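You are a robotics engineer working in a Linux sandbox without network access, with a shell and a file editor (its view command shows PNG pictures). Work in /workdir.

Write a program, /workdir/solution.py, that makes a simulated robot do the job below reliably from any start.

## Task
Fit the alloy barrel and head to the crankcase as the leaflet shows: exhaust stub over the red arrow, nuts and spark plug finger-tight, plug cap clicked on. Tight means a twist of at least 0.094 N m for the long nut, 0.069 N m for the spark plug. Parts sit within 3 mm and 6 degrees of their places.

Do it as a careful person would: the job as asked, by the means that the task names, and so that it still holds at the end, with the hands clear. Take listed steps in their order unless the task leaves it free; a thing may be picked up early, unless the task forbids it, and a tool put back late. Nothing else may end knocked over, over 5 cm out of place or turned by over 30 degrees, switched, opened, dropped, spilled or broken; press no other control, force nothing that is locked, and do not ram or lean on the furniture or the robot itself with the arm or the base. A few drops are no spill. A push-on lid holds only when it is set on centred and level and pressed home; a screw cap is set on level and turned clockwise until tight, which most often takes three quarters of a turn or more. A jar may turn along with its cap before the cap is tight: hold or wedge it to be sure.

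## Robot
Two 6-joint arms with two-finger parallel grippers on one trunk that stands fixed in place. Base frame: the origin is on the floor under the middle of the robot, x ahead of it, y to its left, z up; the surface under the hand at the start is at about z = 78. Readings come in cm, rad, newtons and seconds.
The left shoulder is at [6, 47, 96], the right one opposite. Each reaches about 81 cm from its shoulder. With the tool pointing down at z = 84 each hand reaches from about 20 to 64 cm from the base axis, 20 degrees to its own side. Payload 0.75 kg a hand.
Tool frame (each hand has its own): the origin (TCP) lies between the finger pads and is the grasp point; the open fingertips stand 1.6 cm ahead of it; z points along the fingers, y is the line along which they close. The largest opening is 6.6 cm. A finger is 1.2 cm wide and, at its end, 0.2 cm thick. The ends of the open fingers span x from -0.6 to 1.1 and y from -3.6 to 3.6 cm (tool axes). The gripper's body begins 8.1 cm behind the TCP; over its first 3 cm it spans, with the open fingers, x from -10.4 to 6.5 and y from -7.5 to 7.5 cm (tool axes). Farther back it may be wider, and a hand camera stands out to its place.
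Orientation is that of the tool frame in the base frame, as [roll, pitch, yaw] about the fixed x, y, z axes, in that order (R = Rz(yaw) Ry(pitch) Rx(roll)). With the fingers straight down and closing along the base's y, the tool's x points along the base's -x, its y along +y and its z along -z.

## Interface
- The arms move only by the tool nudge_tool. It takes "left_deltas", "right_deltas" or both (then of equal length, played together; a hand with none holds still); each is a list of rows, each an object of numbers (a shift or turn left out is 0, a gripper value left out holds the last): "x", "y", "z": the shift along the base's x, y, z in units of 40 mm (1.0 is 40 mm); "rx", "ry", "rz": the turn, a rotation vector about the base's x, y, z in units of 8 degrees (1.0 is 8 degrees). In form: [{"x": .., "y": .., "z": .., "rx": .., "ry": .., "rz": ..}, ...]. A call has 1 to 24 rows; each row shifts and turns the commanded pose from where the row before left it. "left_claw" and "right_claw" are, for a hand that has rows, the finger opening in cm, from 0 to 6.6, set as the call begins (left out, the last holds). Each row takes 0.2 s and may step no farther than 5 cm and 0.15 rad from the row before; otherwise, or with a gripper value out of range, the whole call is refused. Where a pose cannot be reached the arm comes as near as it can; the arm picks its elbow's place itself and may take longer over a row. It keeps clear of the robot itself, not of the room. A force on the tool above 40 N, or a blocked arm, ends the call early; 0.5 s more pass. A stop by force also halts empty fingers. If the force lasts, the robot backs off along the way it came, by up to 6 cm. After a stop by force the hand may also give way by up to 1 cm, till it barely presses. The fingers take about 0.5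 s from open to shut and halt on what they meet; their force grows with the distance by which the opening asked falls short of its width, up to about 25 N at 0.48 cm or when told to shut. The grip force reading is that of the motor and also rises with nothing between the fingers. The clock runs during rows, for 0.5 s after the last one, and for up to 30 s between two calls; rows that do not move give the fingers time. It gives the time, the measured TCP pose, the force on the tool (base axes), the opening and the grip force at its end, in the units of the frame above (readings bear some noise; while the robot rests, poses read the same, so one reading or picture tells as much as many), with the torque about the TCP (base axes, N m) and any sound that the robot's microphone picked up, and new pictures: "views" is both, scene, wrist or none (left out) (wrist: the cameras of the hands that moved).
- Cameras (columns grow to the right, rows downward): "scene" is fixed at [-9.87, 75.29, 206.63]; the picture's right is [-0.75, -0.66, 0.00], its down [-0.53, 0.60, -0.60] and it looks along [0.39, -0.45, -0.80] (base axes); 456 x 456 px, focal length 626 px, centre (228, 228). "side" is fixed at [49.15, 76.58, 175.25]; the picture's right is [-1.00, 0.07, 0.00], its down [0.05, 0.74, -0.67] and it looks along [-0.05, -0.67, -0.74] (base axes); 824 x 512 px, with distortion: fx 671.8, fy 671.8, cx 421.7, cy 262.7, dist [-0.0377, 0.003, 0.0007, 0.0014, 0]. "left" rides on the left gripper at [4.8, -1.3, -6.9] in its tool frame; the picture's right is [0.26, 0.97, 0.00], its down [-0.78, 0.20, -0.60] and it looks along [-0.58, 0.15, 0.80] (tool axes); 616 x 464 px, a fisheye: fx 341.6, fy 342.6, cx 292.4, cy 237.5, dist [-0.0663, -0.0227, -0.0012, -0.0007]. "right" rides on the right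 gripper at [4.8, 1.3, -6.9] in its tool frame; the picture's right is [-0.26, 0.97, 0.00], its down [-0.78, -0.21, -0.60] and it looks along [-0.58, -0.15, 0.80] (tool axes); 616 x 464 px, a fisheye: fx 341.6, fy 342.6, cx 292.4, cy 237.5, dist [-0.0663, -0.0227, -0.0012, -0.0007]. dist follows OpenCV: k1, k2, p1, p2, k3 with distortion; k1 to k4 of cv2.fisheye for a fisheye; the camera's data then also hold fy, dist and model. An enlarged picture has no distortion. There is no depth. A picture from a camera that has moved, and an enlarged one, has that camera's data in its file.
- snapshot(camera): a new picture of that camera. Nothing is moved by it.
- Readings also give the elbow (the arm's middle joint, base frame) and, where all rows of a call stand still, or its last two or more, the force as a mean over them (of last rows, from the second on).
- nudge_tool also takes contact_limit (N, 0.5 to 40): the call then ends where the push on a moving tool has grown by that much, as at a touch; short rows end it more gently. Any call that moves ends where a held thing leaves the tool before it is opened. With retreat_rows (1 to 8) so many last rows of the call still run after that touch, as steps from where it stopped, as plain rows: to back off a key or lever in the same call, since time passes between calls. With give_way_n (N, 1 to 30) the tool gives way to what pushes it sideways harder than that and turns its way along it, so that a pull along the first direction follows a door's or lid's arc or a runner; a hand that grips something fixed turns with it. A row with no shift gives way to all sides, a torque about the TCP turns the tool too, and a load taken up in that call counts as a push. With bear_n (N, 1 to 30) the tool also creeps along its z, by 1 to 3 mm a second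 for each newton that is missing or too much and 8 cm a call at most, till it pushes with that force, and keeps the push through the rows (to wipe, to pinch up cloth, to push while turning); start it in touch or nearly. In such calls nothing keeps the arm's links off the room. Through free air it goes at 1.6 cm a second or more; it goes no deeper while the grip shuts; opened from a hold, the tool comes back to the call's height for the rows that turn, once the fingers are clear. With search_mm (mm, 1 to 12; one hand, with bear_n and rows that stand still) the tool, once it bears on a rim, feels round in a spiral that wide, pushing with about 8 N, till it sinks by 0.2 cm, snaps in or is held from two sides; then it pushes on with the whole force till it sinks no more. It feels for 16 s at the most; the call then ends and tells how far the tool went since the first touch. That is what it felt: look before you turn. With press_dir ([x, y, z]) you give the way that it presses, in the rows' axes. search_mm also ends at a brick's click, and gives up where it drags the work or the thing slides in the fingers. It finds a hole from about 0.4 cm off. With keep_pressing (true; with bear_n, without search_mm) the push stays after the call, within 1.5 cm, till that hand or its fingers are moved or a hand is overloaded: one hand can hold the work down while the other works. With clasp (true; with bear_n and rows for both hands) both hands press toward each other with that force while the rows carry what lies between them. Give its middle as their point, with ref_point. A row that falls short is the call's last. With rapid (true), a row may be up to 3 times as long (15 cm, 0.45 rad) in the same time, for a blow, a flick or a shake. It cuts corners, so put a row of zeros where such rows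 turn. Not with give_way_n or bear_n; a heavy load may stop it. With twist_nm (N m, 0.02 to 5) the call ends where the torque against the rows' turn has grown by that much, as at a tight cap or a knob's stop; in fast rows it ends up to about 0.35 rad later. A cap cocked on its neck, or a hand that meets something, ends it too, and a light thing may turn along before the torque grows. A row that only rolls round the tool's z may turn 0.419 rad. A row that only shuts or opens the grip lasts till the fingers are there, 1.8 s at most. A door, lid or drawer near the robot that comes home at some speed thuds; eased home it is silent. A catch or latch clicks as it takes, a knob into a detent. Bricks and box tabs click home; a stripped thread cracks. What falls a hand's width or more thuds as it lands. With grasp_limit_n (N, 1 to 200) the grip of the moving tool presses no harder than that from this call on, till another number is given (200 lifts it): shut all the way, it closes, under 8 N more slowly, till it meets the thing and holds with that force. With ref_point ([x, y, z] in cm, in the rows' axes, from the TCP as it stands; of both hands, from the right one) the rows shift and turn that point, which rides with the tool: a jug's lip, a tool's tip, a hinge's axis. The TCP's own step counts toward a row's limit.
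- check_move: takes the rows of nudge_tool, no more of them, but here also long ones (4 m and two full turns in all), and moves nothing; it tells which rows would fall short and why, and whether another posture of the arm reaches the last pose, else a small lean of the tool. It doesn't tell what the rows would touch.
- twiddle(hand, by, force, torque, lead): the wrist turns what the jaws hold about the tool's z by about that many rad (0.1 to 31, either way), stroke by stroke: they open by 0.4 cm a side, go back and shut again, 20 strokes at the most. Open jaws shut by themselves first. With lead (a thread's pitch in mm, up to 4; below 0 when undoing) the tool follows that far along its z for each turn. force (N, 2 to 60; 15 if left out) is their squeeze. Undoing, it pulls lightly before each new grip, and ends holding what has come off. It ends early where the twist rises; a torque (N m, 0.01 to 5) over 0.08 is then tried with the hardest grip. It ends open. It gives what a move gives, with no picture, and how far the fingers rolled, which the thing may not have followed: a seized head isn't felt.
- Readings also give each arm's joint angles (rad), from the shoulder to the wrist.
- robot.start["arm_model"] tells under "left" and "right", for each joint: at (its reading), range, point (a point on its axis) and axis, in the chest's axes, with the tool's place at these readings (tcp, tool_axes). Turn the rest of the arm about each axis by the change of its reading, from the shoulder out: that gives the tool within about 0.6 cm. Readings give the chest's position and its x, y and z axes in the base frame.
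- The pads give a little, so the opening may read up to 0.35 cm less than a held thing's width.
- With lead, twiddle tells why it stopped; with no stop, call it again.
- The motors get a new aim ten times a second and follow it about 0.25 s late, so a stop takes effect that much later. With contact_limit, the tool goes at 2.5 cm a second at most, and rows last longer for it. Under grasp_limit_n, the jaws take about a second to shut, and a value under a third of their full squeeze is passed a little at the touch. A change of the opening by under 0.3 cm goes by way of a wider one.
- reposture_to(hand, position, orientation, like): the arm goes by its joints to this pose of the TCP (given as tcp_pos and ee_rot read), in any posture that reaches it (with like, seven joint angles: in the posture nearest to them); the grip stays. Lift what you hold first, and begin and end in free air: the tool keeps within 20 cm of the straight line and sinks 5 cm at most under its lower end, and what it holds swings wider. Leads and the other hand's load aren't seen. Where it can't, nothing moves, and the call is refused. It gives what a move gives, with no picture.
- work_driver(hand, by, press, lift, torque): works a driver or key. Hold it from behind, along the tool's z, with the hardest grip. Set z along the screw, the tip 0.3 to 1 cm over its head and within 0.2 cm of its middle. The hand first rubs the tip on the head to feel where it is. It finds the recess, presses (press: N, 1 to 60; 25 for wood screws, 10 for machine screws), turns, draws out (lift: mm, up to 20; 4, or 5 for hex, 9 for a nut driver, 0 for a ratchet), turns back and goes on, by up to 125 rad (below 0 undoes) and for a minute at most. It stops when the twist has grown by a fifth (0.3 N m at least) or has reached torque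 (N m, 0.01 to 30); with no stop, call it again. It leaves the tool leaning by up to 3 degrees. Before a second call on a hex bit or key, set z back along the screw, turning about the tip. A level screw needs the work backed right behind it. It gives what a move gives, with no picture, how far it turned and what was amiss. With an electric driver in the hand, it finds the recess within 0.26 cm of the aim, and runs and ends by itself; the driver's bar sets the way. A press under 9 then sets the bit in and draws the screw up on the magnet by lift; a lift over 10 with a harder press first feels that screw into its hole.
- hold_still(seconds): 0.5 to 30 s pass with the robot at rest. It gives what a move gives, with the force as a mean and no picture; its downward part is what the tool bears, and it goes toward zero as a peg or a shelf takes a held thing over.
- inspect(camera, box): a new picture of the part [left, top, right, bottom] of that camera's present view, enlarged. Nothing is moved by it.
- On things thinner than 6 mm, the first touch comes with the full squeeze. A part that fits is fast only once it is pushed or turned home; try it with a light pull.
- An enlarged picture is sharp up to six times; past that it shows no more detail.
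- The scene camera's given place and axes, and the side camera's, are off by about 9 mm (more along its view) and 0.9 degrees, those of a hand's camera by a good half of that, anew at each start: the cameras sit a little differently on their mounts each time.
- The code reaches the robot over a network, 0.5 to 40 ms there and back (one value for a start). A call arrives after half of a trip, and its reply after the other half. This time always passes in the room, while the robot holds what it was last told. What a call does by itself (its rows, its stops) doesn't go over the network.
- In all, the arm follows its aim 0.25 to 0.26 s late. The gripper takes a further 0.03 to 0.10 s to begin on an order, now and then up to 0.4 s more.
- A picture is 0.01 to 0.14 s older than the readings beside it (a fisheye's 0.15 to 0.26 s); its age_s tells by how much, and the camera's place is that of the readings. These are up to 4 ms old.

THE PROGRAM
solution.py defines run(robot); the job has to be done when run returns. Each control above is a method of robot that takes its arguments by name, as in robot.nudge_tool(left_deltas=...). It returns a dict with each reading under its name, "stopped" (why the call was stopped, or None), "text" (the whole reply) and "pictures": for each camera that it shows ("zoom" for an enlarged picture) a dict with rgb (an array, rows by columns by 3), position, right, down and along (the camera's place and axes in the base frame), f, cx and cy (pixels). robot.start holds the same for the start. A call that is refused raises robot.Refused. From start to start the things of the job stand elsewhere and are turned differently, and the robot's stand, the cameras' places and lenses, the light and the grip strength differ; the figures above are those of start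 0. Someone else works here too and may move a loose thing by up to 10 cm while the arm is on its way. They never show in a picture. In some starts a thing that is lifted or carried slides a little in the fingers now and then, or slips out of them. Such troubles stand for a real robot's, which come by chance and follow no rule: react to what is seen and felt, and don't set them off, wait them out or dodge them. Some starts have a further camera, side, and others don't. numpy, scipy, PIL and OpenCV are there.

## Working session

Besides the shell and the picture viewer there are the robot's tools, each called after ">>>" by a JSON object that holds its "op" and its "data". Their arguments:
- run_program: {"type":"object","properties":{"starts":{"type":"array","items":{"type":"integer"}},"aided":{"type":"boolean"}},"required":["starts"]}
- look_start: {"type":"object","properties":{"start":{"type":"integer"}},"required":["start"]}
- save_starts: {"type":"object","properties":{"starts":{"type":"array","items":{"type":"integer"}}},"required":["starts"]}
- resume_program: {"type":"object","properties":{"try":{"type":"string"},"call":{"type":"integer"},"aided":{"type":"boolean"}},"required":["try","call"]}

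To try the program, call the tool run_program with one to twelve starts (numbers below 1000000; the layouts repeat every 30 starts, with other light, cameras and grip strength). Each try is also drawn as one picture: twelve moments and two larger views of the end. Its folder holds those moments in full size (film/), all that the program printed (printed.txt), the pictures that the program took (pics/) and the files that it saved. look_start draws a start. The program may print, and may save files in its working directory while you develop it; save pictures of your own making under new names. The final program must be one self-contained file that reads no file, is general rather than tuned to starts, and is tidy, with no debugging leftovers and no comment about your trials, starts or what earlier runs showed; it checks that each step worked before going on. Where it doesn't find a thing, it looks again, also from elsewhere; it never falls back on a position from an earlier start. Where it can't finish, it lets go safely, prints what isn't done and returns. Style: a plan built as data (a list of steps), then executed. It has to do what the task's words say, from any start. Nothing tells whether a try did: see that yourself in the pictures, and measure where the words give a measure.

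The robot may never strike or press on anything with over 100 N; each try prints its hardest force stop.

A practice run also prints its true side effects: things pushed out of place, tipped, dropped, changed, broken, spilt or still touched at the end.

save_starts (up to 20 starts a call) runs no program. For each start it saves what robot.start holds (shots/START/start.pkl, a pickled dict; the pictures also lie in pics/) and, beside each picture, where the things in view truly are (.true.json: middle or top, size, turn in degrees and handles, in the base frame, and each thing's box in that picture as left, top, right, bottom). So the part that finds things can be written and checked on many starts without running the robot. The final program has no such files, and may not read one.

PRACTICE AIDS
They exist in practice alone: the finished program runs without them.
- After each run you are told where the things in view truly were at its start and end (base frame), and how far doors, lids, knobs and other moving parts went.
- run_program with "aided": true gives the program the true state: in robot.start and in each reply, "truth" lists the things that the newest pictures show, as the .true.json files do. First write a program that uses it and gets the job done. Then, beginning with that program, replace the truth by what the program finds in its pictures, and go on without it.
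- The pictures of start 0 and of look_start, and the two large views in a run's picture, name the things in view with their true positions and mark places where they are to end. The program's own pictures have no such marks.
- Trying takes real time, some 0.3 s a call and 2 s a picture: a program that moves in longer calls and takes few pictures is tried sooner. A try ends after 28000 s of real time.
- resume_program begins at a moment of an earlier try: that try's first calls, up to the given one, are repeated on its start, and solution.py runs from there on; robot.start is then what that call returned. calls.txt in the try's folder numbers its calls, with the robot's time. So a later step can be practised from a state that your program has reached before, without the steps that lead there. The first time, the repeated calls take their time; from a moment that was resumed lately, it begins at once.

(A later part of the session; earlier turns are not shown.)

```bash
cd /workdir && cat src/c_fit.py src/d_shapes.py src/e_kinds.py
```

```text
# ---------------------------------------------------------------- fitting shapes to pictures

class View:
    """An undistorted picture, its camera's pose, and the things that may hide others in it."""

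    def __init__(self, picture, pose, screens=()):
        self.rgb = picture["rgb"]
        self.f = picture["f"]
        self.centre = np.array([picture["cx"], picture["cy"]]) - 0.5
        self.size = np.array(self.rgb.shape[1::-1])
        self.pose = pose
        self.screens = list(screens)
        self.tones = cv2.GaussianBlur(100 * np.log(self.rgb.astype(np.float32) + 40), (0, 0), 0.9)
        self._slopes = {}

    def project(self, points):
        local = apply(inv(self.pose), points)
        return local[..., :2] / np.maximum(local[..., 2:], 0.1) * self.f + self.centre

    def rays(self, pixels):
        return unit(at_height((np.atleast_2d(pixels) - self.centre) / self.f, 1)) @ self.pose[:3, :3].T

    def on_level(self, pixels, z):
        """Where the rays through these pixels meet the level z."""
        rays, eye = self.rays(pixels), self.pose[:3, 3]
        return eye + rays * (z - eye[2]) / np.minimum(rays[:, 2:], -0.02)

    def shows(self, points, screens=()):
        pixels = self.project(points)
        shown = ((pixels > 3) & (pixels < self.size - 4)).all(axis=1)
        for shape, pose in self.screens + list(screens):
            if shown.any():
                back = inv(pose)
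                shown[shown] = ~shape.hides(apply(back, points[shown]),
                                            apply(back, self.pose[:3, 3]), grow=0.06)
        return shown

    def outline(self, shape, pose, screens=()):
        """The shape's visible edge points (own frame), their pixels and the edges' normals."""
        points, tangents = shape.outline(apply(inv(pose), self.pose[:3, 3]))
        shown = self.shows(apply(pose, points), screens)
        points, tangents = points[shown], tangents[shown]
        pixels = self.project(apply(pose, points))
        along = unit(self.project(apply(pose, points + 0.01 * tangents)) - pixels)
        return points, pixels, along[:, ::-1] * [-1, 1]

    def sample(self, image, pixels):
        return cv2.remap(image, pixels.astype(np.float32), None, cv2.INTER_LINEAR,
                         borderMode=cv2.BORDER_REPLICATE)

    def edges_near(self, pixels, normals, reach):
        """Offsets along the normals, and strengths (0 to 1), of the picture's edges nearby."""
        steps = np.arange(-reach - 2, reach + 3)
        comb = pixels[:, None] + steps[:, None] * normals[:, None]
        side = normals[:, None, ::-1] * [-1.5, 1.5]
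        tones = sum(self.sample(self.tones, comb + k * side) for k in (-1, 0, 1)) / 3
        slope = norm(tones[:, 2:] - tones[:, :-2], axis=2) / 2
        before, here, after = slope[:, :-2], slope[:, 1:-1], slope[:, 2:]
        peak = (here > before) & (here >= after) & (here > 1.2)
        offsets = steps[2:-2] + 0.5 * (after - before) / np.maximum(2 * here - before - after, 1e-6)
        return np.where(peak, offsets, 0), peak * here ** 2 / (here ** 2 + 25)

    def slopes(self, scale):
        """For eight directions, how clear an edge across that direction each pixel shows."""
        if scale not in self._slopes:
            small = cv2.resize(self.tones, None, fx=1 / scale, fy=1 / scale,
                               interpolation=cv2.INTER_AREA)
            gx, gy = (cv2.Sobel(small, -1, *d) / 8 for d in ((1, 0), (0, 1)))
            xx, xy, yy = (gx * gx).sum(axis=2), (gx * gy).sum(axis=2), (gy * gy).sum(axis=2)
            power = xx + yy + 1e-6
            angles = np.arange(8, dtype=np.float32)[:, None, None] * np.float32(np.pi / 4)
            agree = (np.cos(angles) * (xx - yy) + np.sin(angles) * 2 * xy) / power
            self._slopes[scale] = (np.maximum(agree, 0) ** 2 - 0.2) * power / (power + 20) / 0.8
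        return self._slopes[scale]

    def best_shift(self, pixels, normals, reach, scale):
        """The shift, within reach pixels, that lays an outline best on edges, and its score."""
        slopes, r = self.slopes(scale), int(np.ceil(reach / scale))
        slopes = np.pad(slopes, ((0, 0), (r, r + 1), (r, r + 1)))
        cells = np.round((pixels + 0.5) / scale - 0.5).astype(int)
        bins = np.round(np.arctan2(normals[:, 1], normals[:, 0]) * 8 / np.pi).astype(int) % 8
        total = np.zeros((2 * r + 1, 2 * r + 1), np.float32)
        for (x, y), k in zip(cells, bins):
            total += slopes[k, y:y + 2 * r + 1, x:x + 2 * r + 1]
        _, score, _, where = cv2.minMaxLoc(total)
        return (np.array(where) - r) * scale, score / max(len(cells), 1)


class Fit:
    """A fitted pose, its information matrix (own frame), and how many edge points agree."""

    def __init__(self, pose, information=None, share=0.0, count=0):
        self.pose, self.information, self.share, self.count = pose, information, share, count


def doubt(pose, place, tilt, yaw=None, height=None, about=(0, 0, 0)):
    """Information matrix (own frame) of a pose known this well (cm, degrees) at one of its points."""
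    spread = np.r_[place, place, place if height is None else height,
                   np.array([tilt, tilt, tilt if yaw is None else yaw]) * DEG]
    to_base = np.kron(np.eye(2), pose[:3, :3])
    to_base[:3, 3:] = pose[:3, :3] @ np.cross(np.eye(3), about).T
    return to_base.T @ np.diag(spread ** -2.0) @ to_base


def slide_onto(view, shape, pose, reach, grain=0.15, level=False, screens=()):
    """Moves a pose across the view, by up to reach cm, to where its outline meets most edges."""
    points, pixels, normals = view.outline(shape, pose, screens)
    if len(points) < 12:
        return pose, 0.0
    middle = apply(pose, points.mean(axis=0))
    per_cm = view.f / max(apply(inv(view.pose), middle)[2], 1)
    step, score = view.best_shift(pixels, normals, min(reach * per_cm, 300),
                                  int(np.clip(round(grain * per_cm), 1, 12)))
    if level:
        moved = view.on_level(view.project(middle) + step, middle[2])[0] - middle
    else:
        moved = view.pose[:3, :2] @ step / per_cm
    return shift(moved) @ pose, score


def edge_rates(view, pose, points, normals):
    """How far (pixels) each edge point moves along its normal with each of the pose's freedoms."""
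    relative = inv(view.pose) @ pose
    local = apply(relative, points)
    depth = local[:, 2:]
    rate = np.c_[normals, -(normals * local[:, :2] / depth).sum(axis=1)] * view.f / depth
    rate = rate @ relative[:3, :3]
    return np.c_[rate, np.cross(points, rate)]


def fit_shape(views, shape, pose, prior, reach=0.3, screens=(), mean=None):
    """Refines a pose, at most reach cm off, till the shape's outline lies on the pictures' edges."""
    mean = pose if mean is None else mean
    fit = Fit(pose)
    for width in (reach, reach / 2, reach / 4, reach / 8, 0):
        rates, offsets, strengths, sigmas = [], [], [], []
        for view in views:
            points, pixels, normals = view.outline(shape, pose, screens)
            if len(points) < 8:
                continue
            rate = edge_rates(view, pose, points, normals)
            sigma = np.clip(max(width / 2, 0.015) * np.median(norm(rate[:, :3], axis=1)), 0.8, 20)
            offset, strength = view.edges_near(pixels, normals, int(2.5 * sigma + 2))
            best = np.argsort(-strength, axis=1)[:, :5]
            rates.append(rate)
            offsets.append(np.take_along_axis(offset, best, axis=1))
            strengths.append(np.take_along_axis(strength, best, axis=1))
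            sigmas.append(np.full((len(points), 1), sigma))
        if not rates:
            return Fit(pose)
        rate, offset, strength, sigma = map(np.concatenate, (rates, offsets, strengths, sigmas))
        step, drift = np.zeros(6), six_of(inv(mean) @ pose)
        for _ in range(6):
            near = np.exp(-0.5 * ((offset - (rate @ step)[:, None]) / sigma) ** 2)
            match = strength * near
            match /= match.sum(axis=1, keepdims=True) + 0.1
            information = rate.T @ (rate * match.sum(axis=1, keepdims=True) / sigma ** 2)
            pull = rate.T @ (match * offset / sigma ** 2).sum(axis=1)
            step = np.linalg.solve(information + prior, pull - prior @ drift)
        pose = pose @ pose_of(step)
        agree = ((near > 0.3) & (strength > 0.12)).any(axis=1)
        fit = Fit(pose, information, agree.mean(), agree.sum())
    return fit
# ---------------------------------------------------------------- shapes of the hand and the parts

TABLE, BOARD_TOP = 78.0, 79.2
BOARD_HALF = np.array([13.5, 31.5])
PEGS = [(-9, y, 0.3, 0.9) for y in (-7.5, -2.5, 2.5, 7.5)] + [(-5, 27.5, 0.6, 1.2), (4.5, 27.5, 1.35, 1.4)]
RISERS = [(-7.8, 14.5), (-7.8, 20.5), (6, 14.2), (6, 19.8)]
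RISER_HEIGHT = 0.8
LEAFLET = np.array([[x, y, z] for x, z in ((16, -1.2), (24.4, 25.5), (35, -1.2)) for y in (0, 48)])
FOOT_HALF = np.array([7.46, 6.77])
STUDS = rectangle(2.8, 2.8)
PLATE_TOP, DECK, STUD_TOP = 1.09, 10.75, 20.1


def finger_corners(opening, depth):
    """The four corners of one finger's cross-section, this far behind its tip."""
    inner, outer = 0.106 * depth, min(0.165 + 0.458 * depth, 2.1 + 0.106 * depth)
    back, front = max(-0.15 - 0.369 * depth, -2.8), 0.856 + 0.192 * depth + 0.5 * (depth > 5.5)
    return np.array([[x, opening / 2 + y, TIP - depth] for x in (back, front) for y in (inner, outer)])


def fingers(opening):
    shape = Shape(0.12)
    for mirror in ([1, 1, 1], [1, -1, 1]):
        tip, middle, knee, root = (finger_corners(opening, d) * mirror for d in (0, 4, 5, 7.5))
        shape.solid(np.r_[tip, knee]).solid(np.r_[knee, root])
        shape.line(tip[0], tip[2]).line(tip[1], tip[3]).line(tip[2], tip[3])
        for k in (0, 3):
            shape.line(tip[k], middle[k])
    return shape


@functools.lru_cache(64)
def hand_balls(opening, outward):
    """Balls (middle, radius) that cover the hand, its body with some room to spare."""
    balls = [[x, y, -10, 2.5] for x in (-1.6, 1.6) for y in np.linspace(-6, 6, 7)]
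    balls += [[5.4, -1.4 * outward, -7.8, 2.2], [-8.2, 0, -13, 4.1], [-4.5, 0, -13, 2.6]]
    balls += [[0, 0, z, 4.0] for z in (-13.5, -17, -20)]
    for depth in (0, 0.5, 1, 1.6, 2.3, 3.1, 4, 5, 6, 7, 8.3):
        a, b, c, d = finger_corners(opening, depth)
        count = int(norm(a - c) / 0.9) + 2
        for x, y, z in np.r_[np.linspace(a, c, count), np.linspace(b, d, count)]:
            balls += [[x, y, z, 0.04 * depth], [x, -y, z, 0.04 * depth]]
    return np.array(balls)


def plate(half, corner, z0, z1, bore=None):
    """A square plate with round corners and a hole for each stud."""
    shape = Shape(0.3).loop(rectangle(half, half, corner), z1)
    for stud in STUDS:
        shape.circle(0.39, z1, stud)
    if bore:
        shape.circle(bore, z1)
    return shape.prism(rectangle(half, half, corner, steps=3), z0, z1)


def gasket_shape(half, corner, bore):
    shape, rim, hole = Shape(0.3), rectangle(half, half, corner, steps=3), ring(bore, 16, start=np.pi / 16)
    shape.edges = plate(half, corner, 0, 0.1, bore).edges
    for k in range(16):
        shape.prism(np.r_[rim[[k - 1, k]], hole[[k - 1, k]]], 0, 0.1)
    return shape


def hexagon(across, z0, z1):
    """A hexagon with two flats facing along y."""
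    corners = ring(across / 3 ** 0.5, 6)
    shape = Shape(0.12).loop(corners, z0).loop(corners, z1).prism(corners, z0, z1)
    for corner in corners:
        shape.line([*corner, z0], [*corner, z1])
    return shape


def fixtures_shape():
    """What stands on and round the parts board, from the middle of the board's top."""
    shape = Shape(1.0)
    for x, y, radius, height in PEGS:
        shape.prism(ring(radius, 6, (x, y)), 0, height)
    for centre in RISERS:
        shape.prism(rectangle(1.9, 0.65, centre=centre), 0, RISER_HEIGHT)
    for xs, ys, top in [((-28, -3), (-73, -53), 13),      # vice
                        ((11, 32), (-65, -42), -0.6),     # rag
                        ((24, 60), (-73, 0), 22)]:        # tins and bottles
        shape.prism(np.array(list(itertools.product(xs, ys))), -2, top)
    return shape.solid(LEAFLET)


def workplace_shape():
    board, table = rectangle(*BOARD_HALF), rectangle(39, 82, centre=(21, 9))
    return fixtures_shape().loop(board, 0).prism(board, -2, 0).prism(table, -8, TABLE - BOARD_TOP)


def crankcase_shape():
    foot, deck = rectangle(*FOOT_HALF), rectangle(3.9, 3.9, 1.0)
    shape = Shape(0.35).loop(foot, PLATE_TOP).loop(foot, 0.22).prism(foot, 0.22, PLATE_TOP)
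    shape.loop(np.array([[1.655, -4.74], [-1.655, -4.74], [0, -6.58]]), PLATE_TOP)
    for bolt in rectangle(6.4, 5.7):
        shape.circle(0.39, 1.37, bolt)
    shape.prism(rectangle(3.5, 4.2), PLATE_TOP, 6.79).prism(rectangle(3.9, 3.9, 1.0, steps=3), 6.79, DECK)
    shape.loop(deck, DECK).loop(deck, 6.79).circle(2.52, DECK)
    shape.cone(1.99, DECK, 1.99, 14.2).prism(ring(1.6, 10), 14.2, 14.9)
    for stud in STUDS:
        shape.cone(0.258, DECK, 0.258, STUD_TOP - 0.18, stud).circle(0.19, STUD_TOP - 0.08, stud)
    for side in (1, -1):
        shaft = Shape(0.2).cone(0.75, 4.8, 0.59, 6.19).circle(0.59, 6.19).prism(ring(1.6, 8), 3, 4.8)
        shape.add(shaft, frame([0, 0, 5.05], side * EX, EZ))
    return shape


def barrel_shape():
    shape = plate(4.67, 1.55, 7.67, 8.0, bore=2.06)
    for z in 2.87 + 0.718 * np.arange(7):
        shape.add(Shape(0.6).loop(rectangle(4.68, 4.68, 1.55), z + 0.08), np.eye(4))
        shape.prism(rectangle(4.68, 4.68, 1.55, steps=3), z - 0.08, z + 0.08)
    flange = rectangle(3.95, 3.95, 1.1, steps=3)
    shape.loop(flange, 1.38).prism(flange, 1.38, 2.02).prism(ring(3.3, 8), 2, 7.7)
    stub = Shape(0.15).cone(1.34, 5.0, 1.34, 6.89).circle(1.34, 6.89).prism(ring(1.34, 10), 3, 5)
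    return shape.prism(ring(2.4, 12), 0, 1.4).add(stub, frame([0, 0, 4.14], -EY, EX))


def head_shape():
    shape = plate(4.695, 1.6, 0, 1.147).loop(rectangle(4.695, 4.695, 1.6), 0)
    shape.cone(1.066, 1.147, 1.066, 1.784).circle(1.066, 1.784).circle(0.53, 1.784)
    fins = [(x, side * 3.145, 1.425) for x in (-1.295, 0, 1.295) for side in (1, -1)]
    fins += [(side * x, 0, half) for x, half in ((2.8, 1.49), (4.347, 3.285)) for side in (1, -1)]
    for x, y, half in fins:
        outline = rectangle(0.116, half, centre=(x, y))
        shape.loop(outline, 2.94).prism(outline, 1.147, 2.94)
    return shape


def nut_shape():
    return hexagon(1.3, 0, 3.0).circle(0.34, 0).circle(0.34, 3.0)


def plug_shape():
    shape = hexagon(1.6, 1.87, 2.85).cone(0.49, 0, 0.49, 1.25).cone(0.79, 1.25, 0.79, 1.87).circle(0.79, 1.25)
    shape.cone(0.56, 2.85, 0.56, 5.3).circle(0.56, 2.85).cone(0.56, 5.3, 0.45, 5.7).circle(0.45, 5.7)
    return shape.cone(0.28, 5.7, 0.28, 6.3).circle(0.25, 6.38)


def cap_shape():
    shape = Shape(0.12).cone(1.1, 0, 1.1, 0.85).circle(1.1, 0.02).circle(1.1, 0.85)
    shape.cone(1.1, 0.85, 0.95, 1.1).circle(0.95, 1.1).cone(0.95, 1.1, 0.95, 4.0)
    return shape.cone(0.95, 4.0, 0.5, 4.97).circle(0.5, 4.97)
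# ---------------------------------------------------------------- kinds of things, and how to hold them

# A way to hold a thing: the tool's pose in its frame, its pose in the shut tool, its width between the
# fingers, their opening on the way, how poor a hold it is, and what the hold is good for.
Pinch = collections.namedtuple("Pinch", "pose grip width opening cost use")
TO_CARRY, TO_STAND, TO_MOUNT = range(3)
LYING = turn(EX * np.pi / 2)


def pinches(point, yaws, width, spare, pitches, mount=-1, cost=0.0, depth=0.0, skew=0):
    """The fingers close along y on a point, this deep from their tips, and pitch about that line; the
    whole is turned by each yaw (degrees). With a pitch up to mount the thing can be mounted. Fingers
    that come askew turn the thing square as they shut."""
    hands = [(pitch, turn(EZ * flip) @ turn(EY * (np.pi + pitch * DEG)) @ shift(EZ * depth - PAD))
             for flip in (0, np.pi) for pitch in pitches]
    places, askew = [turn(EZ * yaw * DEG) @ shift(point) for yaw in yaws], turn(EX * skew * DEG)
    return [Pinch(place @ askew @ hand, inv(place @ hand), width, min(width + 2 * spare, FULL_OPENING),
                  cost + abs(pitch) / 150 + abs(skew) / 15, int(abs(pitch) <= mount) + int(abs(pitch) <= 50))
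            for place in places for pitch, hand in hands]


def rod_pinches(width, height, others, steepest=135):
    """Ways to hold a small part: along its axis with the fingertips at a height, or anyhow at others."""
    holds = pinches(EZ * height, (0, 60, 120), width, 0.8, [0], mount=0)
    holds += pinches(EZ * height, (20, 40, 80, 100, 140, 160), width, 0.8, [0], mount=0, cost=0.4)
    styles = [(0.8, 0.4, 0, 0.2), (0.4, 0.15, 0, 1.2), (0.9, 0.3, 25, 0.2), (0.9, 0.3, -25, 0.2),
              (1.1, 0.15, 40, 0.5), (1.1, 0.15, -40, 0.5)]
    for (spare, depth, skew, cost), z, yaw in itertools.product(styles, others, range(0, 180, 15)):
        holds += pinches(EZ * z, [yaw], width, spare, np.arange(-steepest, steepest + 1, 7.5), depth=depth,
                         skew=skew, cost=cost + 0.2 * (yaw % 60 > 0) + 0.4 * abs(z - others[0]))
    return holds


def nut_pinches():
    """From either end, since both are alike."""
    holds, over = rod_pinches(1.3, 1.7, (1.6, 2.3, 0.9), 90), shift(0, 0, 3.0) @ turn(EX * np.pi)
    return holds + [pinch._replace(pose=over @ pinch.pose) for pinch in holds]


def gasket_pinches(rim, bore):
    """By one web, with a finger in the bore; the fingertips reach below it where there is room."""
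    holds = []
    for pitch, (below, cost) in itertools.product(range(-40, 41, 10), ((0.4, 0.0), (-0.02, 1.0))):
        point = [0, (rim + bore) / 2, 0.54 * abs(math.sin(pitch * DEG)) - below]
        holds += pinches(point, range(0, 360, 90), rim - bore, 0.55, [pitch], mount=20 * (below > 0),
                         cost=cost * (1 + abs(pitch) / 10))
    return holds


def barrel_pinches():
    """By the wall, with a finger in the bore, which lets a pitched finger in only a little way."""
    holds = pinches([0, 3.82, 6.3], range(0, 360, 90), 3.65, 0.8, (-10, 0, 10), mount=10, depth=0.15)
    for pitch, aside, skew in itertools.product((15, 22, 30, 38, -15, -22, -30, -38), (0, 20, -20), (0, 8, -8)):
        holds += pinches([-pitch / 55, 3.65, 7.0], range(aside, 340, 90), 3.95, 0.7, [pitch], mount=15,
                         cost=0.5 + abs(pitch) / 20 + abs(aside) / 40, skew=skew)
    return holds


def stud_pinches():
    """By the root of a stud, from outside."""
    around = pinches(EZ * (DECK + 1.8), range(0, 180, 15), 0.55, 0.7, (30, -30, 38, -38, 46, -46, 54, -54), depth=1.0)
    return [pinch._replace(pose=shift(*stud, 0) @ pinch.pose, grip=pinch.grip @ shift(*-stud, 0),
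                           cost=unit(pinch.pose[:2, 2]) @ unit(stud))
            for stud in STUDS for pinch in around if unit(pinch.pose[:2, 2]) @ unit(stud) < -0.4]


class Kind:
    """A sort of thing: its shape, the turn after which it looks alike, and how it is held and rests.
    Its bulk is what fingers meet: the shape, and a disc (radius, bottom, top) where it has a rim."""

    def __init__(self, name, shape, period=360, colour=None, holds=(), foot=0.0, lying=None, rim=None):
        self.name, self.shape, self.period, self.colour = name, shape, period * DEG, colour
        self.holds, self.foot = holds, foot
        self.pinches = Pinch(*map(np.array, zip(*holds))) if holds else None     # the holds as arrays
        self.bulk = Shape(1.0).add(shape, np.eye(4))
        if rim:
            self.bulk.prism(ring(rim[0] + 0.1, 20), *rim[1:])
        corners = np.concatenate(shape.solids)
        self.height = corners[:, 2].max()
        self.radius = norm(corners[:, :2], axis=1).max()
        self.fair = 0.58 if self.radius < 2 else 0.7      # the merit of a fit that counts as finding it
        self.middle = EZ * self.height / 2
        self.size = norm(corners - self.middle, axis=1).max()
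        self.rests = [np.eye(4)] + ([] if lying is None else [shift(0, 0, lying) @ LYING @ shift(-self.middle)])
        points = np.concatenate(self.bulk.solids + [shape.edges[:, :3]])
        self.skin = points[np.unique(points // 0.8, axis=0, return_index=True)[1]]


FIXTURES = fixtures_shape()
WORKPLACE = Kind("board", workplace_shape())
CRANKCASE = Kind("crankcase", crankcase_shape(), 360, "blue", stud_pinches())
BASE_GASKET = Kind("base gasket", gasket_shape(3.891, 0.99, 2.551), 90, "green",
                   gasket_pinches(4.85, 2.55), foot=4.9, rim=(4.85, 0, 0.1))
HEAD_GASKET = Kind("copper head gasket", gasket_shape(3.585, 0.8, 2.096), 90, "copper",
                   gasket_pinches(4.55, 2.1), foot=4.6, rim=(4.55, 0, 0.1))
BARREL = Kind("alloy barrel", barrel_shape(), 360, "metal", barrel_pinches(), foot=3.2, rim=(5.65, 1.4, 8.0))
HEAD = Kind("cylinder head", head_shape(), 180, "metal", foot=5.7, rim=(5.65, 0, 1.15),
            holds=pinches(EZ * 2.05, [90], 5.83, 0.5, range(-40, 41, 10), mount=20, depth=0.15))
NUT = Kind("long nut", nut_shape(), 60, "brass", nut_pinches(), foot=1.5, lying=0.65)
PLUG = Kind("spark plug", plug_shape(), 60, "metal", rod_pinches(1.05, 3.3, (3.6, 4.6)), foot=1.5, lying=0.8)
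CAP = Kind("plug cap", cap_shape(), 0, "red", rod_pinches(1.95, 2.4, (2.2, 3.4)), foot=1.8, lying=1.0)
ENGINE = Kind("finished engine", CRANKCASE.shape, rim=(6.2, DECK, 22.0))
GASKETS = [BASE_GASKET, HEAD_GASKET]
PARTS = GASKETS + [BARREL, HEAD, NUT, NUT, NUT, NUT, PLUG, CAP]
```

```bash
cd /workdir && cat src/f_calibrate.py src/g_scene.py src/h_recognise.py
```

```text
# ---------------------------------------------------------------- the errors of the arms' readings

def spread_of(fit):
    """The information of a fit, cut down to what pictures and readings are good for."""
    spread = 9 * np.linalg.inv(fit.information + np.eye(6)) + np.diag([0.03] * 3 + [0.002] * 3) ** 2
    return np.linalg.inv(spread)


def carried_by(pose):
    """How a pose changes, in its own frame, when the frame that it is given in shifts and turns."""
    rates = np.kron(np.eye(2), pose[:3, :3].T)
    rates[:3, 3:] = pose[:3, :3].T @ np.cross(np.eye(3), pose[:3, 3]).T
    return rates


class Calibration:
    """Finds the arms' errors from how their cameras see the fingers and things that stand still."""

    def __init__(self, arms):
        self.arms = arms
        self.places = []        # the poses of the things sighted
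        self.marks = {}         # thing -> the number of its place, as long as it stays there
        self.levels = {}        # number of a place -> the height at which it probably lies level
        self.sightings = []

    def has_seen(self, arm, thing):
        return any(seer is arm and mark == self.marks.get(thing, -1) for seer, _, mark, *_ in self.sightings)

    def note(self, arm, view, fit, thing=None):
        """Notes a sighting of a thing or, without one, of the arm's own fingers."""
        if thing is not None and thing not in self.marks:
            self.marks[thing] = len(self.places)
            self.levels[len(self.places)] = BOARD_TOP + RISER_HEIGHT * (thing.kind.height < 1)
            self.places.append(fit.pose)
        self.sightings.append((arm, arm.q, self.marks.get(thing), inv(view.pose) @ fit.pose, spread_of(fit)))

    def terms(self, size):
        """For each thing known: how it changes with the unknowns, how far off it is, its weight."""
        columns = 15 * len(self.arms) + 6 * np.arange(len(self.places))
        for arm, q, mark, seen, weight in self.sightings:
            rates, first, pose = np.zeros((6, size)), 15 * self.arms.index(arm), arm.eye() @ seen
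            rates[:, first + 9:first + 15] = carried_by(pose)
            if mark is not None:
                place = arm.tool(q) @ pose
                rates[:, first:first + 9] = (np.kron(np.eye(2), place[:3, :3].T)
                                             @ np.c_[arm.rates(pose[:3, 3], q), np.eye(6, 3)])
                rates[:, columns[mark]:columns[mark] + 6] = -np.eye(6)
                pose = inv(self.places[mark]) @ place
            yield rates, six_of(pose), weight
        for mark, level in self.levels.items():
            rates, pose = np.zeros((3, size)), self.places[mark]
            rates[:, columns[mark] + 2:columns[mark] + 5] = np.eye(3)
            yield (rates, np.array([pose[2, 3] - level, pose[2, 1], -pose[2, 0]]),
                   np.diag([0.03 ** -2, 0.002 ** -2, 0.002 ** -2]))

    def solve(self):
        known = 15 * len(self.arms)
        size = known + 6 * len(self.places)
        usual = np.r_[np.array([1, 1, 1, 3, 3, 3]) * DEG, [0.6] * 6, [0.6 * DEG] * 3]
        stiffness = np.r_[np.tile(usual ** -2, len(self.arms)), np.full(size - known, 1e-4)]
        for tolerance in (1e5, 1e4, 1e3, 200, 50, 20, 20, 20):
            information = np.diag(stiffness)
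            pull = stiffness * np.concatenate([arm.errors for arm in self.arms] + [np.zeros(size - known)])
            for rates, miss, weight in self.terms(size):
                weighted = rates.T @ weight / (1 + miss @ weight @ miss / tolerance)
                information += weighted @ rates
                pull += weighted @ miss
            step = -np.linalg.solve(information, pull)
            for arm, change in zip(self.arms, step[:known].reshape(-1, 15)):
                arm.errors = arm.errors + change
            self.places = [pose @ pose_of(change)
                           for pose, change in zip(self.places, step[known:].reshape(-1, 6))]
        for thing, mark in self.marks.items():
            thing.pose = self.places[mark]
# ---------------------------------------------------------------- the scene, and ways through it

TRANSIT = 2.0           # room kept on the way from one place to another
SAFE_HEIGHT = 102.0     # what the hand keeps above while the scene is unknown


class Thing:
    """A thing of the job. Its pose is None while unknown, and follows that of its carrier."""

    def __init__(self, kind, pose=None):
        self.kind = kind
        self.carrier = None     # what it is mounted on
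        self.place = pose       # its pose on the carrier, or else in the base frame
        self.last = None        # where it was before it went missing
        self.seat = None        # the seat that it is meant for

    @property
    def pose(self):
        if self.carrier is None:
            return self.place
        return None if self.carrier.pose is None else self.carrier.pose @ self.place

    @pose.setter
    def pose(self, pose):
        self.place = pose if self.carrier is None else inv(self.carrier.pose) @ pose

    def rest_on(self, carrier):
        pose, self.carrier = self.pose, carrier
        self.pose = pose

    def middle(self):
        return apply(self.pose, self.kind.middle)

    def lose(self):
        if self.pose is not None:
            self.last, self.carrier, self.place = self.middle(), None, None


class Scene:
    """Where things are, and how an arm gets about between them."""

    def __init__(self, arms):
        self.arms = arms
        self.board, self.engine = Thing(WORKPLACE), Thing(CRANKCASE)
        self.parts = [Thing(kind) for kind in PARTS]
        self.surveyed = False
        self.chance = np.random.default_rng(0)

    def standing(self, *but):
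        """The known things that are in no hand, but for these."""
        skip = list(but) + [arm.held for arm in self.arms]
        return [thing for thing in [self.board, self.engine] + self.parts
                if thing.pose is not None and thing not in skip]

    def mounted(self):
        return [part for part in self.parts if part.carrier is not None]

    def assembly(self):
        """The crankcase with all that is on it, as one kind of thing."""
        shape = Shape(1.0).add(CRANKCASE.shape, np.eye(4))
        for part in self.mounted():
            shape.add(part.kind.shape, inv(self.engine.pose) @ part.pose)
        return Kind(CRANKCASE.name, shape)

    def on_board(self, points):
        """Points in the board's frame."""
        return apply(inv(self.board.pose), points)

    def inside_board(self, point):
        """How far a point lies inside the board's rim; negative beside it."""
        return (BOARD_HALF - np.abs(self.on_board(point)[:2])).min()

    def settled(self, kind, pose):
        """The exact pose of a thing that rests flat at about this pose; the same pose if it leans."""
        middle, up = apply(pose, kind.middle), pose[:3, 2]
        for rest, level in itertools.product(kind.rests, (TABLE, BOARD_TOP, BOARD_TOP + RISER_HEIGHT)):
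            height = level + apply(rest, kind.middle)[2]
            if abs(middle[2] - height) < 0.3 and abs(tilt_of(pose) - tilt_of(rest)) * kind.radius < 0.15:
                yaw = math.atan2(up[0], -up[1]) if tilt_of(rest) > 1 else yaw_of(pose)
                return flat(*middle[:2], level, yaw) @ rest
        return pose

    def clearance(self, arm, q, opening=None, load=None, things=None):
        """The least gap between the things and an arm with its load (points in the tool's frame)."""
        links = [arm.stand() @ pose for pose in link_poses(q + arm.errors[:6])]
        balls = hand_balls(round(arm.opening if opening is None else opening, 1), arm.outward)
        if load is not None:
            balls = np.r_[balls, at_height(load, 0)]
        forearm = np.linspace(links[2][:3, 3], links[3][:3, 3], 10)
        points = np.r_[apply(links[-1], balls[:, :3]), forearm]
        radii = np.r_[balls[:, 3], np.full(len(forearm), 4.0)]
        least = 2 * TRANSIT if self.surveyed else (points[:, 2] - radii).min() - SAFE_HEIGHT
        for thing in self.standing() if things is None else things:
            local = apply(inv(thing.pose), points)
            near = norm(local - thing.kind.middle, axis=1) - radii < thing.kind.size + least + 0.3
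            if near.any():
                least = min(least, (thing.kind.bulk.gap(local[near]) - radii[near]).min())
        return least

    def might_fit(self, arm, tools, openings, things):
        """A quick test of which tool poses leave the hand clear of the things."""
        balls = np.array([hand_balls(round(opening, 1), arm.outward)[:70] for opening in openings]).reshape(-1, 70, 4)
        points = (balls[..., :3] @ tools[:, :3, :3].transpose(0, 2, 1) + tools[:, None, :3, 3]).reshape(-1, 3)
        radii, hit = balls[..., 3].ravel(), np.zeros(len(points), bool)
        for thing in things:
            local = apply(inv(thing.pose), points)
            near = norm(local - thing.kind.middle, axis=1) - radii < thing.kind.size + 1
            hit[near] |= thing.kind.bulk.gap(local[near]) < radii[near]
        return ~hit.reshape(-1, 70).any(axis=1)

    def reach(self, arm, pose, rise, opening, things, load=None):
        """The joint angles for a pose that the tool can come straight down to from rise higher."""
        q, above = arm.solve(pose), arm.solve(shift(0, 0, rise) @ pose)
        if q is None or above is None or np.abs(q - above).max() > 1:
            return None
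        if self.clearance(arm, q, opening, None, things) < 0.0:
            return None
        path = arm.line(pose, shift(0, 0, rise) @ pose)
        free = path and all(self.clearance(arm, step, opening, load, things) > 0.15 for step in path)
        return q if free else None

    def home(self, arm):
        return arm.solve(arm.leaning([30, 34 * arm.outward, 113], 5 * DEG))

    def waypoints(self, arm, goal):
        """Postures by way of which an arm might get to a goal: raised, drawn in, swung aside, at random."""
        nodes = [arm.q, goal]
        for q in np.linspace(arm.q, goal, 4):
            nodes += [q + [0, -up, 0, 0, up, 0] for up in (0.07, 0.15, 0.27, 0.42, 0.6)]
            nodes += [q + [0, -up - 0.2, 0.35, 0, up - 0.15, 0] for up in (0.0, 0.2)]
            nodes.append(np.r_[q[0], self.home(arm)[1:5], q[5]])
            nodes += list(q + self.chance.normal([0, -0.25, 0, 0, 0.1, 0], 0.2, (4, 6)))
        for q, aside, up in itertools.product((arm.q, goal), (-0.1, 0.1), (0.04, 0.3)):
            nodes.append(q + [aside, -up, 0.05, 0, up - 0.05, 0])
        return np.r_[nodes[:2], np.clip(nodes[2:], LOWEST, HIGHEST)]

    def way(self, arm, goal, room):
        """A short way to a posture that soon gains this room, and keeps a load over the table; or None."""
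        load, nodes = arm.load(), self.waypoints(arm, goal)
        places = np.array([arm.tool(q)[:3, 3] for q in nodes])
        levers = np.array([50, 50, 40, 20, 20, 10])
        ends = [(q, self.clearance(arm, q, load=load) - 0.15) for q in nodes[:2]]

        def needed(q):
            return min([room] + [gap + 0.025 * room ** 2 * norm((q - end) * levers) for end, gap in ends])

        @functools.lru_cache(None)
        def free(i, j):
            steps = np.linspace(nodes[i], nodes[j], int(norm((nodes[i] - nodes[j]) * levers) / 1.5) + 2)
            return all(self.clearance(arm, q, load=load) >= needed(q) for q in self.chance.permutation(steps))

        costs = norm(places - places[:, None], axis=2) + 4 * norm(nodes - nodes[:, None], axis=2) + 2
        if arm.held:
            costs[:, self.on_board(places)[:, 0] < -BOARD_HALF[0]] += 100
        while True:
            lengths, before = dijkstra(costs, indices=0, return_predecessors=True)
            if not np.isfinite(lengths[1]):
                return None
            way = [1]
            while way[0] != 0:
                way.insert(0, before[way[0]])
            blocked = next((edge for edge in zip(way, way[1:]) if not free(*edge)), None)
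            if blocked is None:
                return nodes[way[1:]]
            costs[blocked] = costs[blocked[::-1]] = np.inf

    def route(self, arm, goal):
        for room in (TRANSIT, 0.7 * TRANSIT, 0.4 * TRANSIT, 0.15 * TRANSIT):
            way = self.way(arm, goal, room)
            if way is not None:
                return way
        raise Setback(f"the {arm.side} arm finds no free way")

    def back_off(self, arm):
        """Raises a hand till it is clear of everything, with its load."""
        for _ in range(8):
            if self.clearance(arm, arm.q, load=arm.load()) > 0.6:
                break
            q = arm.solve(shift(0, 0, 2) @ arm.tool(), 0.05)
            arm.follow([arm.q + [0, -0.04, 0, 0, 0.04, 0] if q is None else q], 5.0)

    def park(self, arm):
        if np.abs(arm.q - self.home(arm)).max() > 0.2:
            arm.follow(self.route(arm, self.home(arm)))

    def go(self, arm, goal):
        """Takes an arm to a posture, once the other one is out of the way."""
        if goal is None:
            raise Setback(f"the {arm.side} arm cannot reach far enough")
        for other in self.arms:
            if other is not arm:
                self.park(other)
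        arm.follow(self.route(arm, goal), 12.0 if arm.held else 16.0)
# ---------------------------------------------------------------- recognising things in a picture

PLAIN_WOOD = np.array([0.1, 0.22, 4.9])
COLOURS = {             # ranges of red over green, green over blue and brightness, against the wood's
    "wood": ((-0.06, 0.06), (-0.09, 0.09), (-0.7, 0.5)),
    "brass": ((-0.08, 0.16), (0.12, 1.2), (-1.3, 1)),
    "copper": ((0.1, 0.45), (-0.04, 0.35), (-1, 1)),
    "red": ((0.42, 2), (-0.4, 0.1), (-2.5, 1)),
    "green": ((-1, -0.3), (-0.1, 0.25), (-1, 1)),
    "blue": ((-0.8, -0.25), (-0.75, -0.36), (-1.5, 1)),
    "metal": ((-0.24, -0.06), (-0.38, -0.13), (-1.2, 1)),
}


def tints(view):
    """For each pixel, the logarithms of red over green, green over blue, and green."""
    red, green, blue = np.log(cv2.GaussianBlur(view.rgb.astype(np.float32), (0, 0), 1.2) + 8).T
    return np.array([red - green, green - blue, green]).T


def wood_tint(view):
    """The tint that a camera gives to the board."""
    seen, tint = tints(view)[::3, ::3].reshape(-1, 3), PLAIN_WOOD
    for width in (0.11, 0.08, 0.05):
        near = (norm((seen - tint) * [1, 1, 0.12], axis=1) < width) & (seen[:, :2].sum(axis=1) > 0.14)
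        if near.sum() > 300:
            tint = np.median(seen[near], axis=0)
    return tint


def coloured(view, wood, colour):
    low, high = np.transpose(COLOURS[colour]) + wood
    return cv2.inRange(tints(view), low, high) > 0


def covered(view, solids):
    """The pixels on which these convex solids (lists of corners) lie."""
    mask, back = np.zeros(view.rgb.shape[:2], np.uint8), inv(view.pose)
    for corners in solids:
        pairs = (corners[:, None] + corners).reshape(-1, 3) / 2
        ahead = pairs[apply(back, pairs)[:, 2] > 1]
        if len(ahead) > 2:
            cv2.fillConvexPoly(mask, cv2.convexHull(view.project(ahead).astype(np.int32)), 1)
    return mask > 0


def level_grid(low, high, step, z):
    x, y = np.meshgrid(np.arange(low[0], high[0], step), np.arange(low[1], high[1], step), indexing="ij")
    return np.dstack([x, y, np.full_like(x, z)])


def from_above(view, mask, grid):
    """A mask of the picture, laid on a level grid of points."""
    return cv2.remap(mask.astype(np.float32), view.project(grid).astype(np.float32), None, cv2.INTER_LINEAR)


def find_board(views, woods):
    """The board's pose: the rectangle of its size that holds most wood, then fitted by its edges."""
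    grid = level_grid((10, -80), (90, 80), 0.5, BOARD_TOP)
    wood = np.max([from_above(view, coloured(view, tint, "wood"), grid)
                   for view, tint in zip(views, woods)], axis=0)
    fits = []
    for yaw in np.arange(-8, 9, 2) * DEG:
        corners = apply(flat(40, 75, 0, yaw), at_height(rectangle(*2 * BOARD_HALF), 0))
        stencil = cv2.fillConvexPoly(np.zeros((81, 151), np.float32), corners[:, 1::-1].round().astype(int), 1)
        filled = cv2.filter2D(wood, -1, stencil / stencil.sum(), borderType=cv2.BORDER_CONSTANT)
        best = grid[filled > filled.max() - 0.003].mean(axis=0)
        fits.append((filled.max(), flat(*best, yaw)))
    filled, pose = max(fits, key=lambda fit: fit[0])
    for reach in (1.6, 0.5):
        pose = fit_shape(views, WORKPLACE.shape, pose, doubt(pose, 1, 0.01, 2, 0.005), reach).pose
    return pose if filled > 0.4 else None


def blobs(view, mask, kind):
    """Points, at about a resting thing's height, where a mask has a patch as large as that thing."""
    step, width = (0.2, 0.5) if kind.radius < 2 else (0.5, 0.45 * kind.radius)
    height = BOARD_TOP + (1.0 if kind is CRANKCASE else 0.6 * kind.height)
    middle = view.on_level(view.size / 2, height)[0]
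    grid = level_grid(middle - 36, middle + 36, step, height)
    share = cv2.GaussianBlur(from_above(view, mask, grid), (0, 0), width / step)
    span = int(1.5 * min(kind.size, 6) / step) | 1
    peaks = (share > 0.2) & (share == cv2.dilate(share, np.ones((span, span))))
    points = []
    for point in grid[peaks][np.argsort(-share[peaks])]:
        if all(norm(point - other) > 0.8 * kind.size for other in points):
            points.append(point)
    return points


def resting_doubt(kind, pose, slop, settled=True):
    """How well a pose is known when a thing lies flat, or may lean on something."""
    return doubt(pose, 0.5 + slop, (0.5 if settled else 8) + 1.2 * slop, 15 if kind.period or tilt_of(pose) > 0.3 else 0.1,
                 (0.03 if settled else 0.4) + 0.5 * slop, kind.middle)


def merit(fit):
    return fit.share - 3 / (fit.count + 10)


def guesses(kind, leaning):
    """Poses, about its foot point, in which a thing might rest flat or lean on something."""
    small = kind.radius < 2
    rests = kind.rests
    if leaning and small:
        rests = [shift(0, 0, kind.middle[2] * abs(math.cos(tilt)) + 0.6 * math.sin(tilt)) @ turn(EX * tilt)
                 @ shift(-kind.middle) for tilt in np.array([25, 50, 72, 108]) * DEG]
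    elif leaning:
        rests = [turn([*axis, 0]) for tilt in (7, 20) for axis in ring(tilt * DEG, 8 if tilt > 10 else 4)]
    for rest in rests:
        period = kind.period if tilt_of(rest) < 0.01 or not small else 2 * np.pi
        for yaw in np.arange(0, period or 0.1, (15 if small or leaning else 10) * DEG):
            yield turn(EZ * yaw) @ rest


def recognise(view, kind, point, levels, slop, screens, leaning=False):
    """The best fit of a kind of thing near the line of sight to a point; slop (cm) is how far off
    the camera's pose may put it."""
    pixel, tried = view.project(point), []
    for level, guess in itertools.product(levels, guesses(kind, leaning)):
        anchor = apply(guess, EZ * PLATE_TOP if kind is CRANKCASE else kind.middle)
        pose = shift(view.on_level(pixel, level + anchor[2])[0] - anchor) @ guess
        tried.append(slide_onto(view, kind.shape, pose, 0.6 * kind.size, 0.05 + 0.035 * kind.size,
                                True, screens))
    fits = []
    for pose, _ in sorted(tried, key=lambda entry: -entry[1])[:6]:
        prior, fit = resting_doubt(kind, pose, slop, not leaning), Fit(pose)
        for reach in (0.2 + 0.06 * kind.size, 0.1 + 0.02 * kind.size):
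            fit = fit_shape([view], kind.shape, fit.pose, prior, reach, screens, pose)
        fits.append(fit)
    return max(fits, key=merit)


def refit(view, kind, poses, prior, reach, screens, level=True):
    """The best fit from some likely poses, each as it is and slid by up to reach cm onto edges."""
    fits = []
    for pose in poses:
        slid, _ = slide_onto(view, kind.shape, pose, reach, 0.04 + 0.01 * kind.size + 0.03 * reach, level, screens)
        for start in [slid] + [pose] * int(apart(pose, slid)[0] > 0.1):
            fit = Fit(start)
            for width in (0.15 + 0.015 * kind.size * min(reach, 2), 0.1):
                fit = fit_shape([view], kind.shape, fit.pose, prior, width, screens, start)
            fits.append(fit)
        if max(map(merit, fits)) > 0.85:
            break
    return max(fits, key=merit)
```

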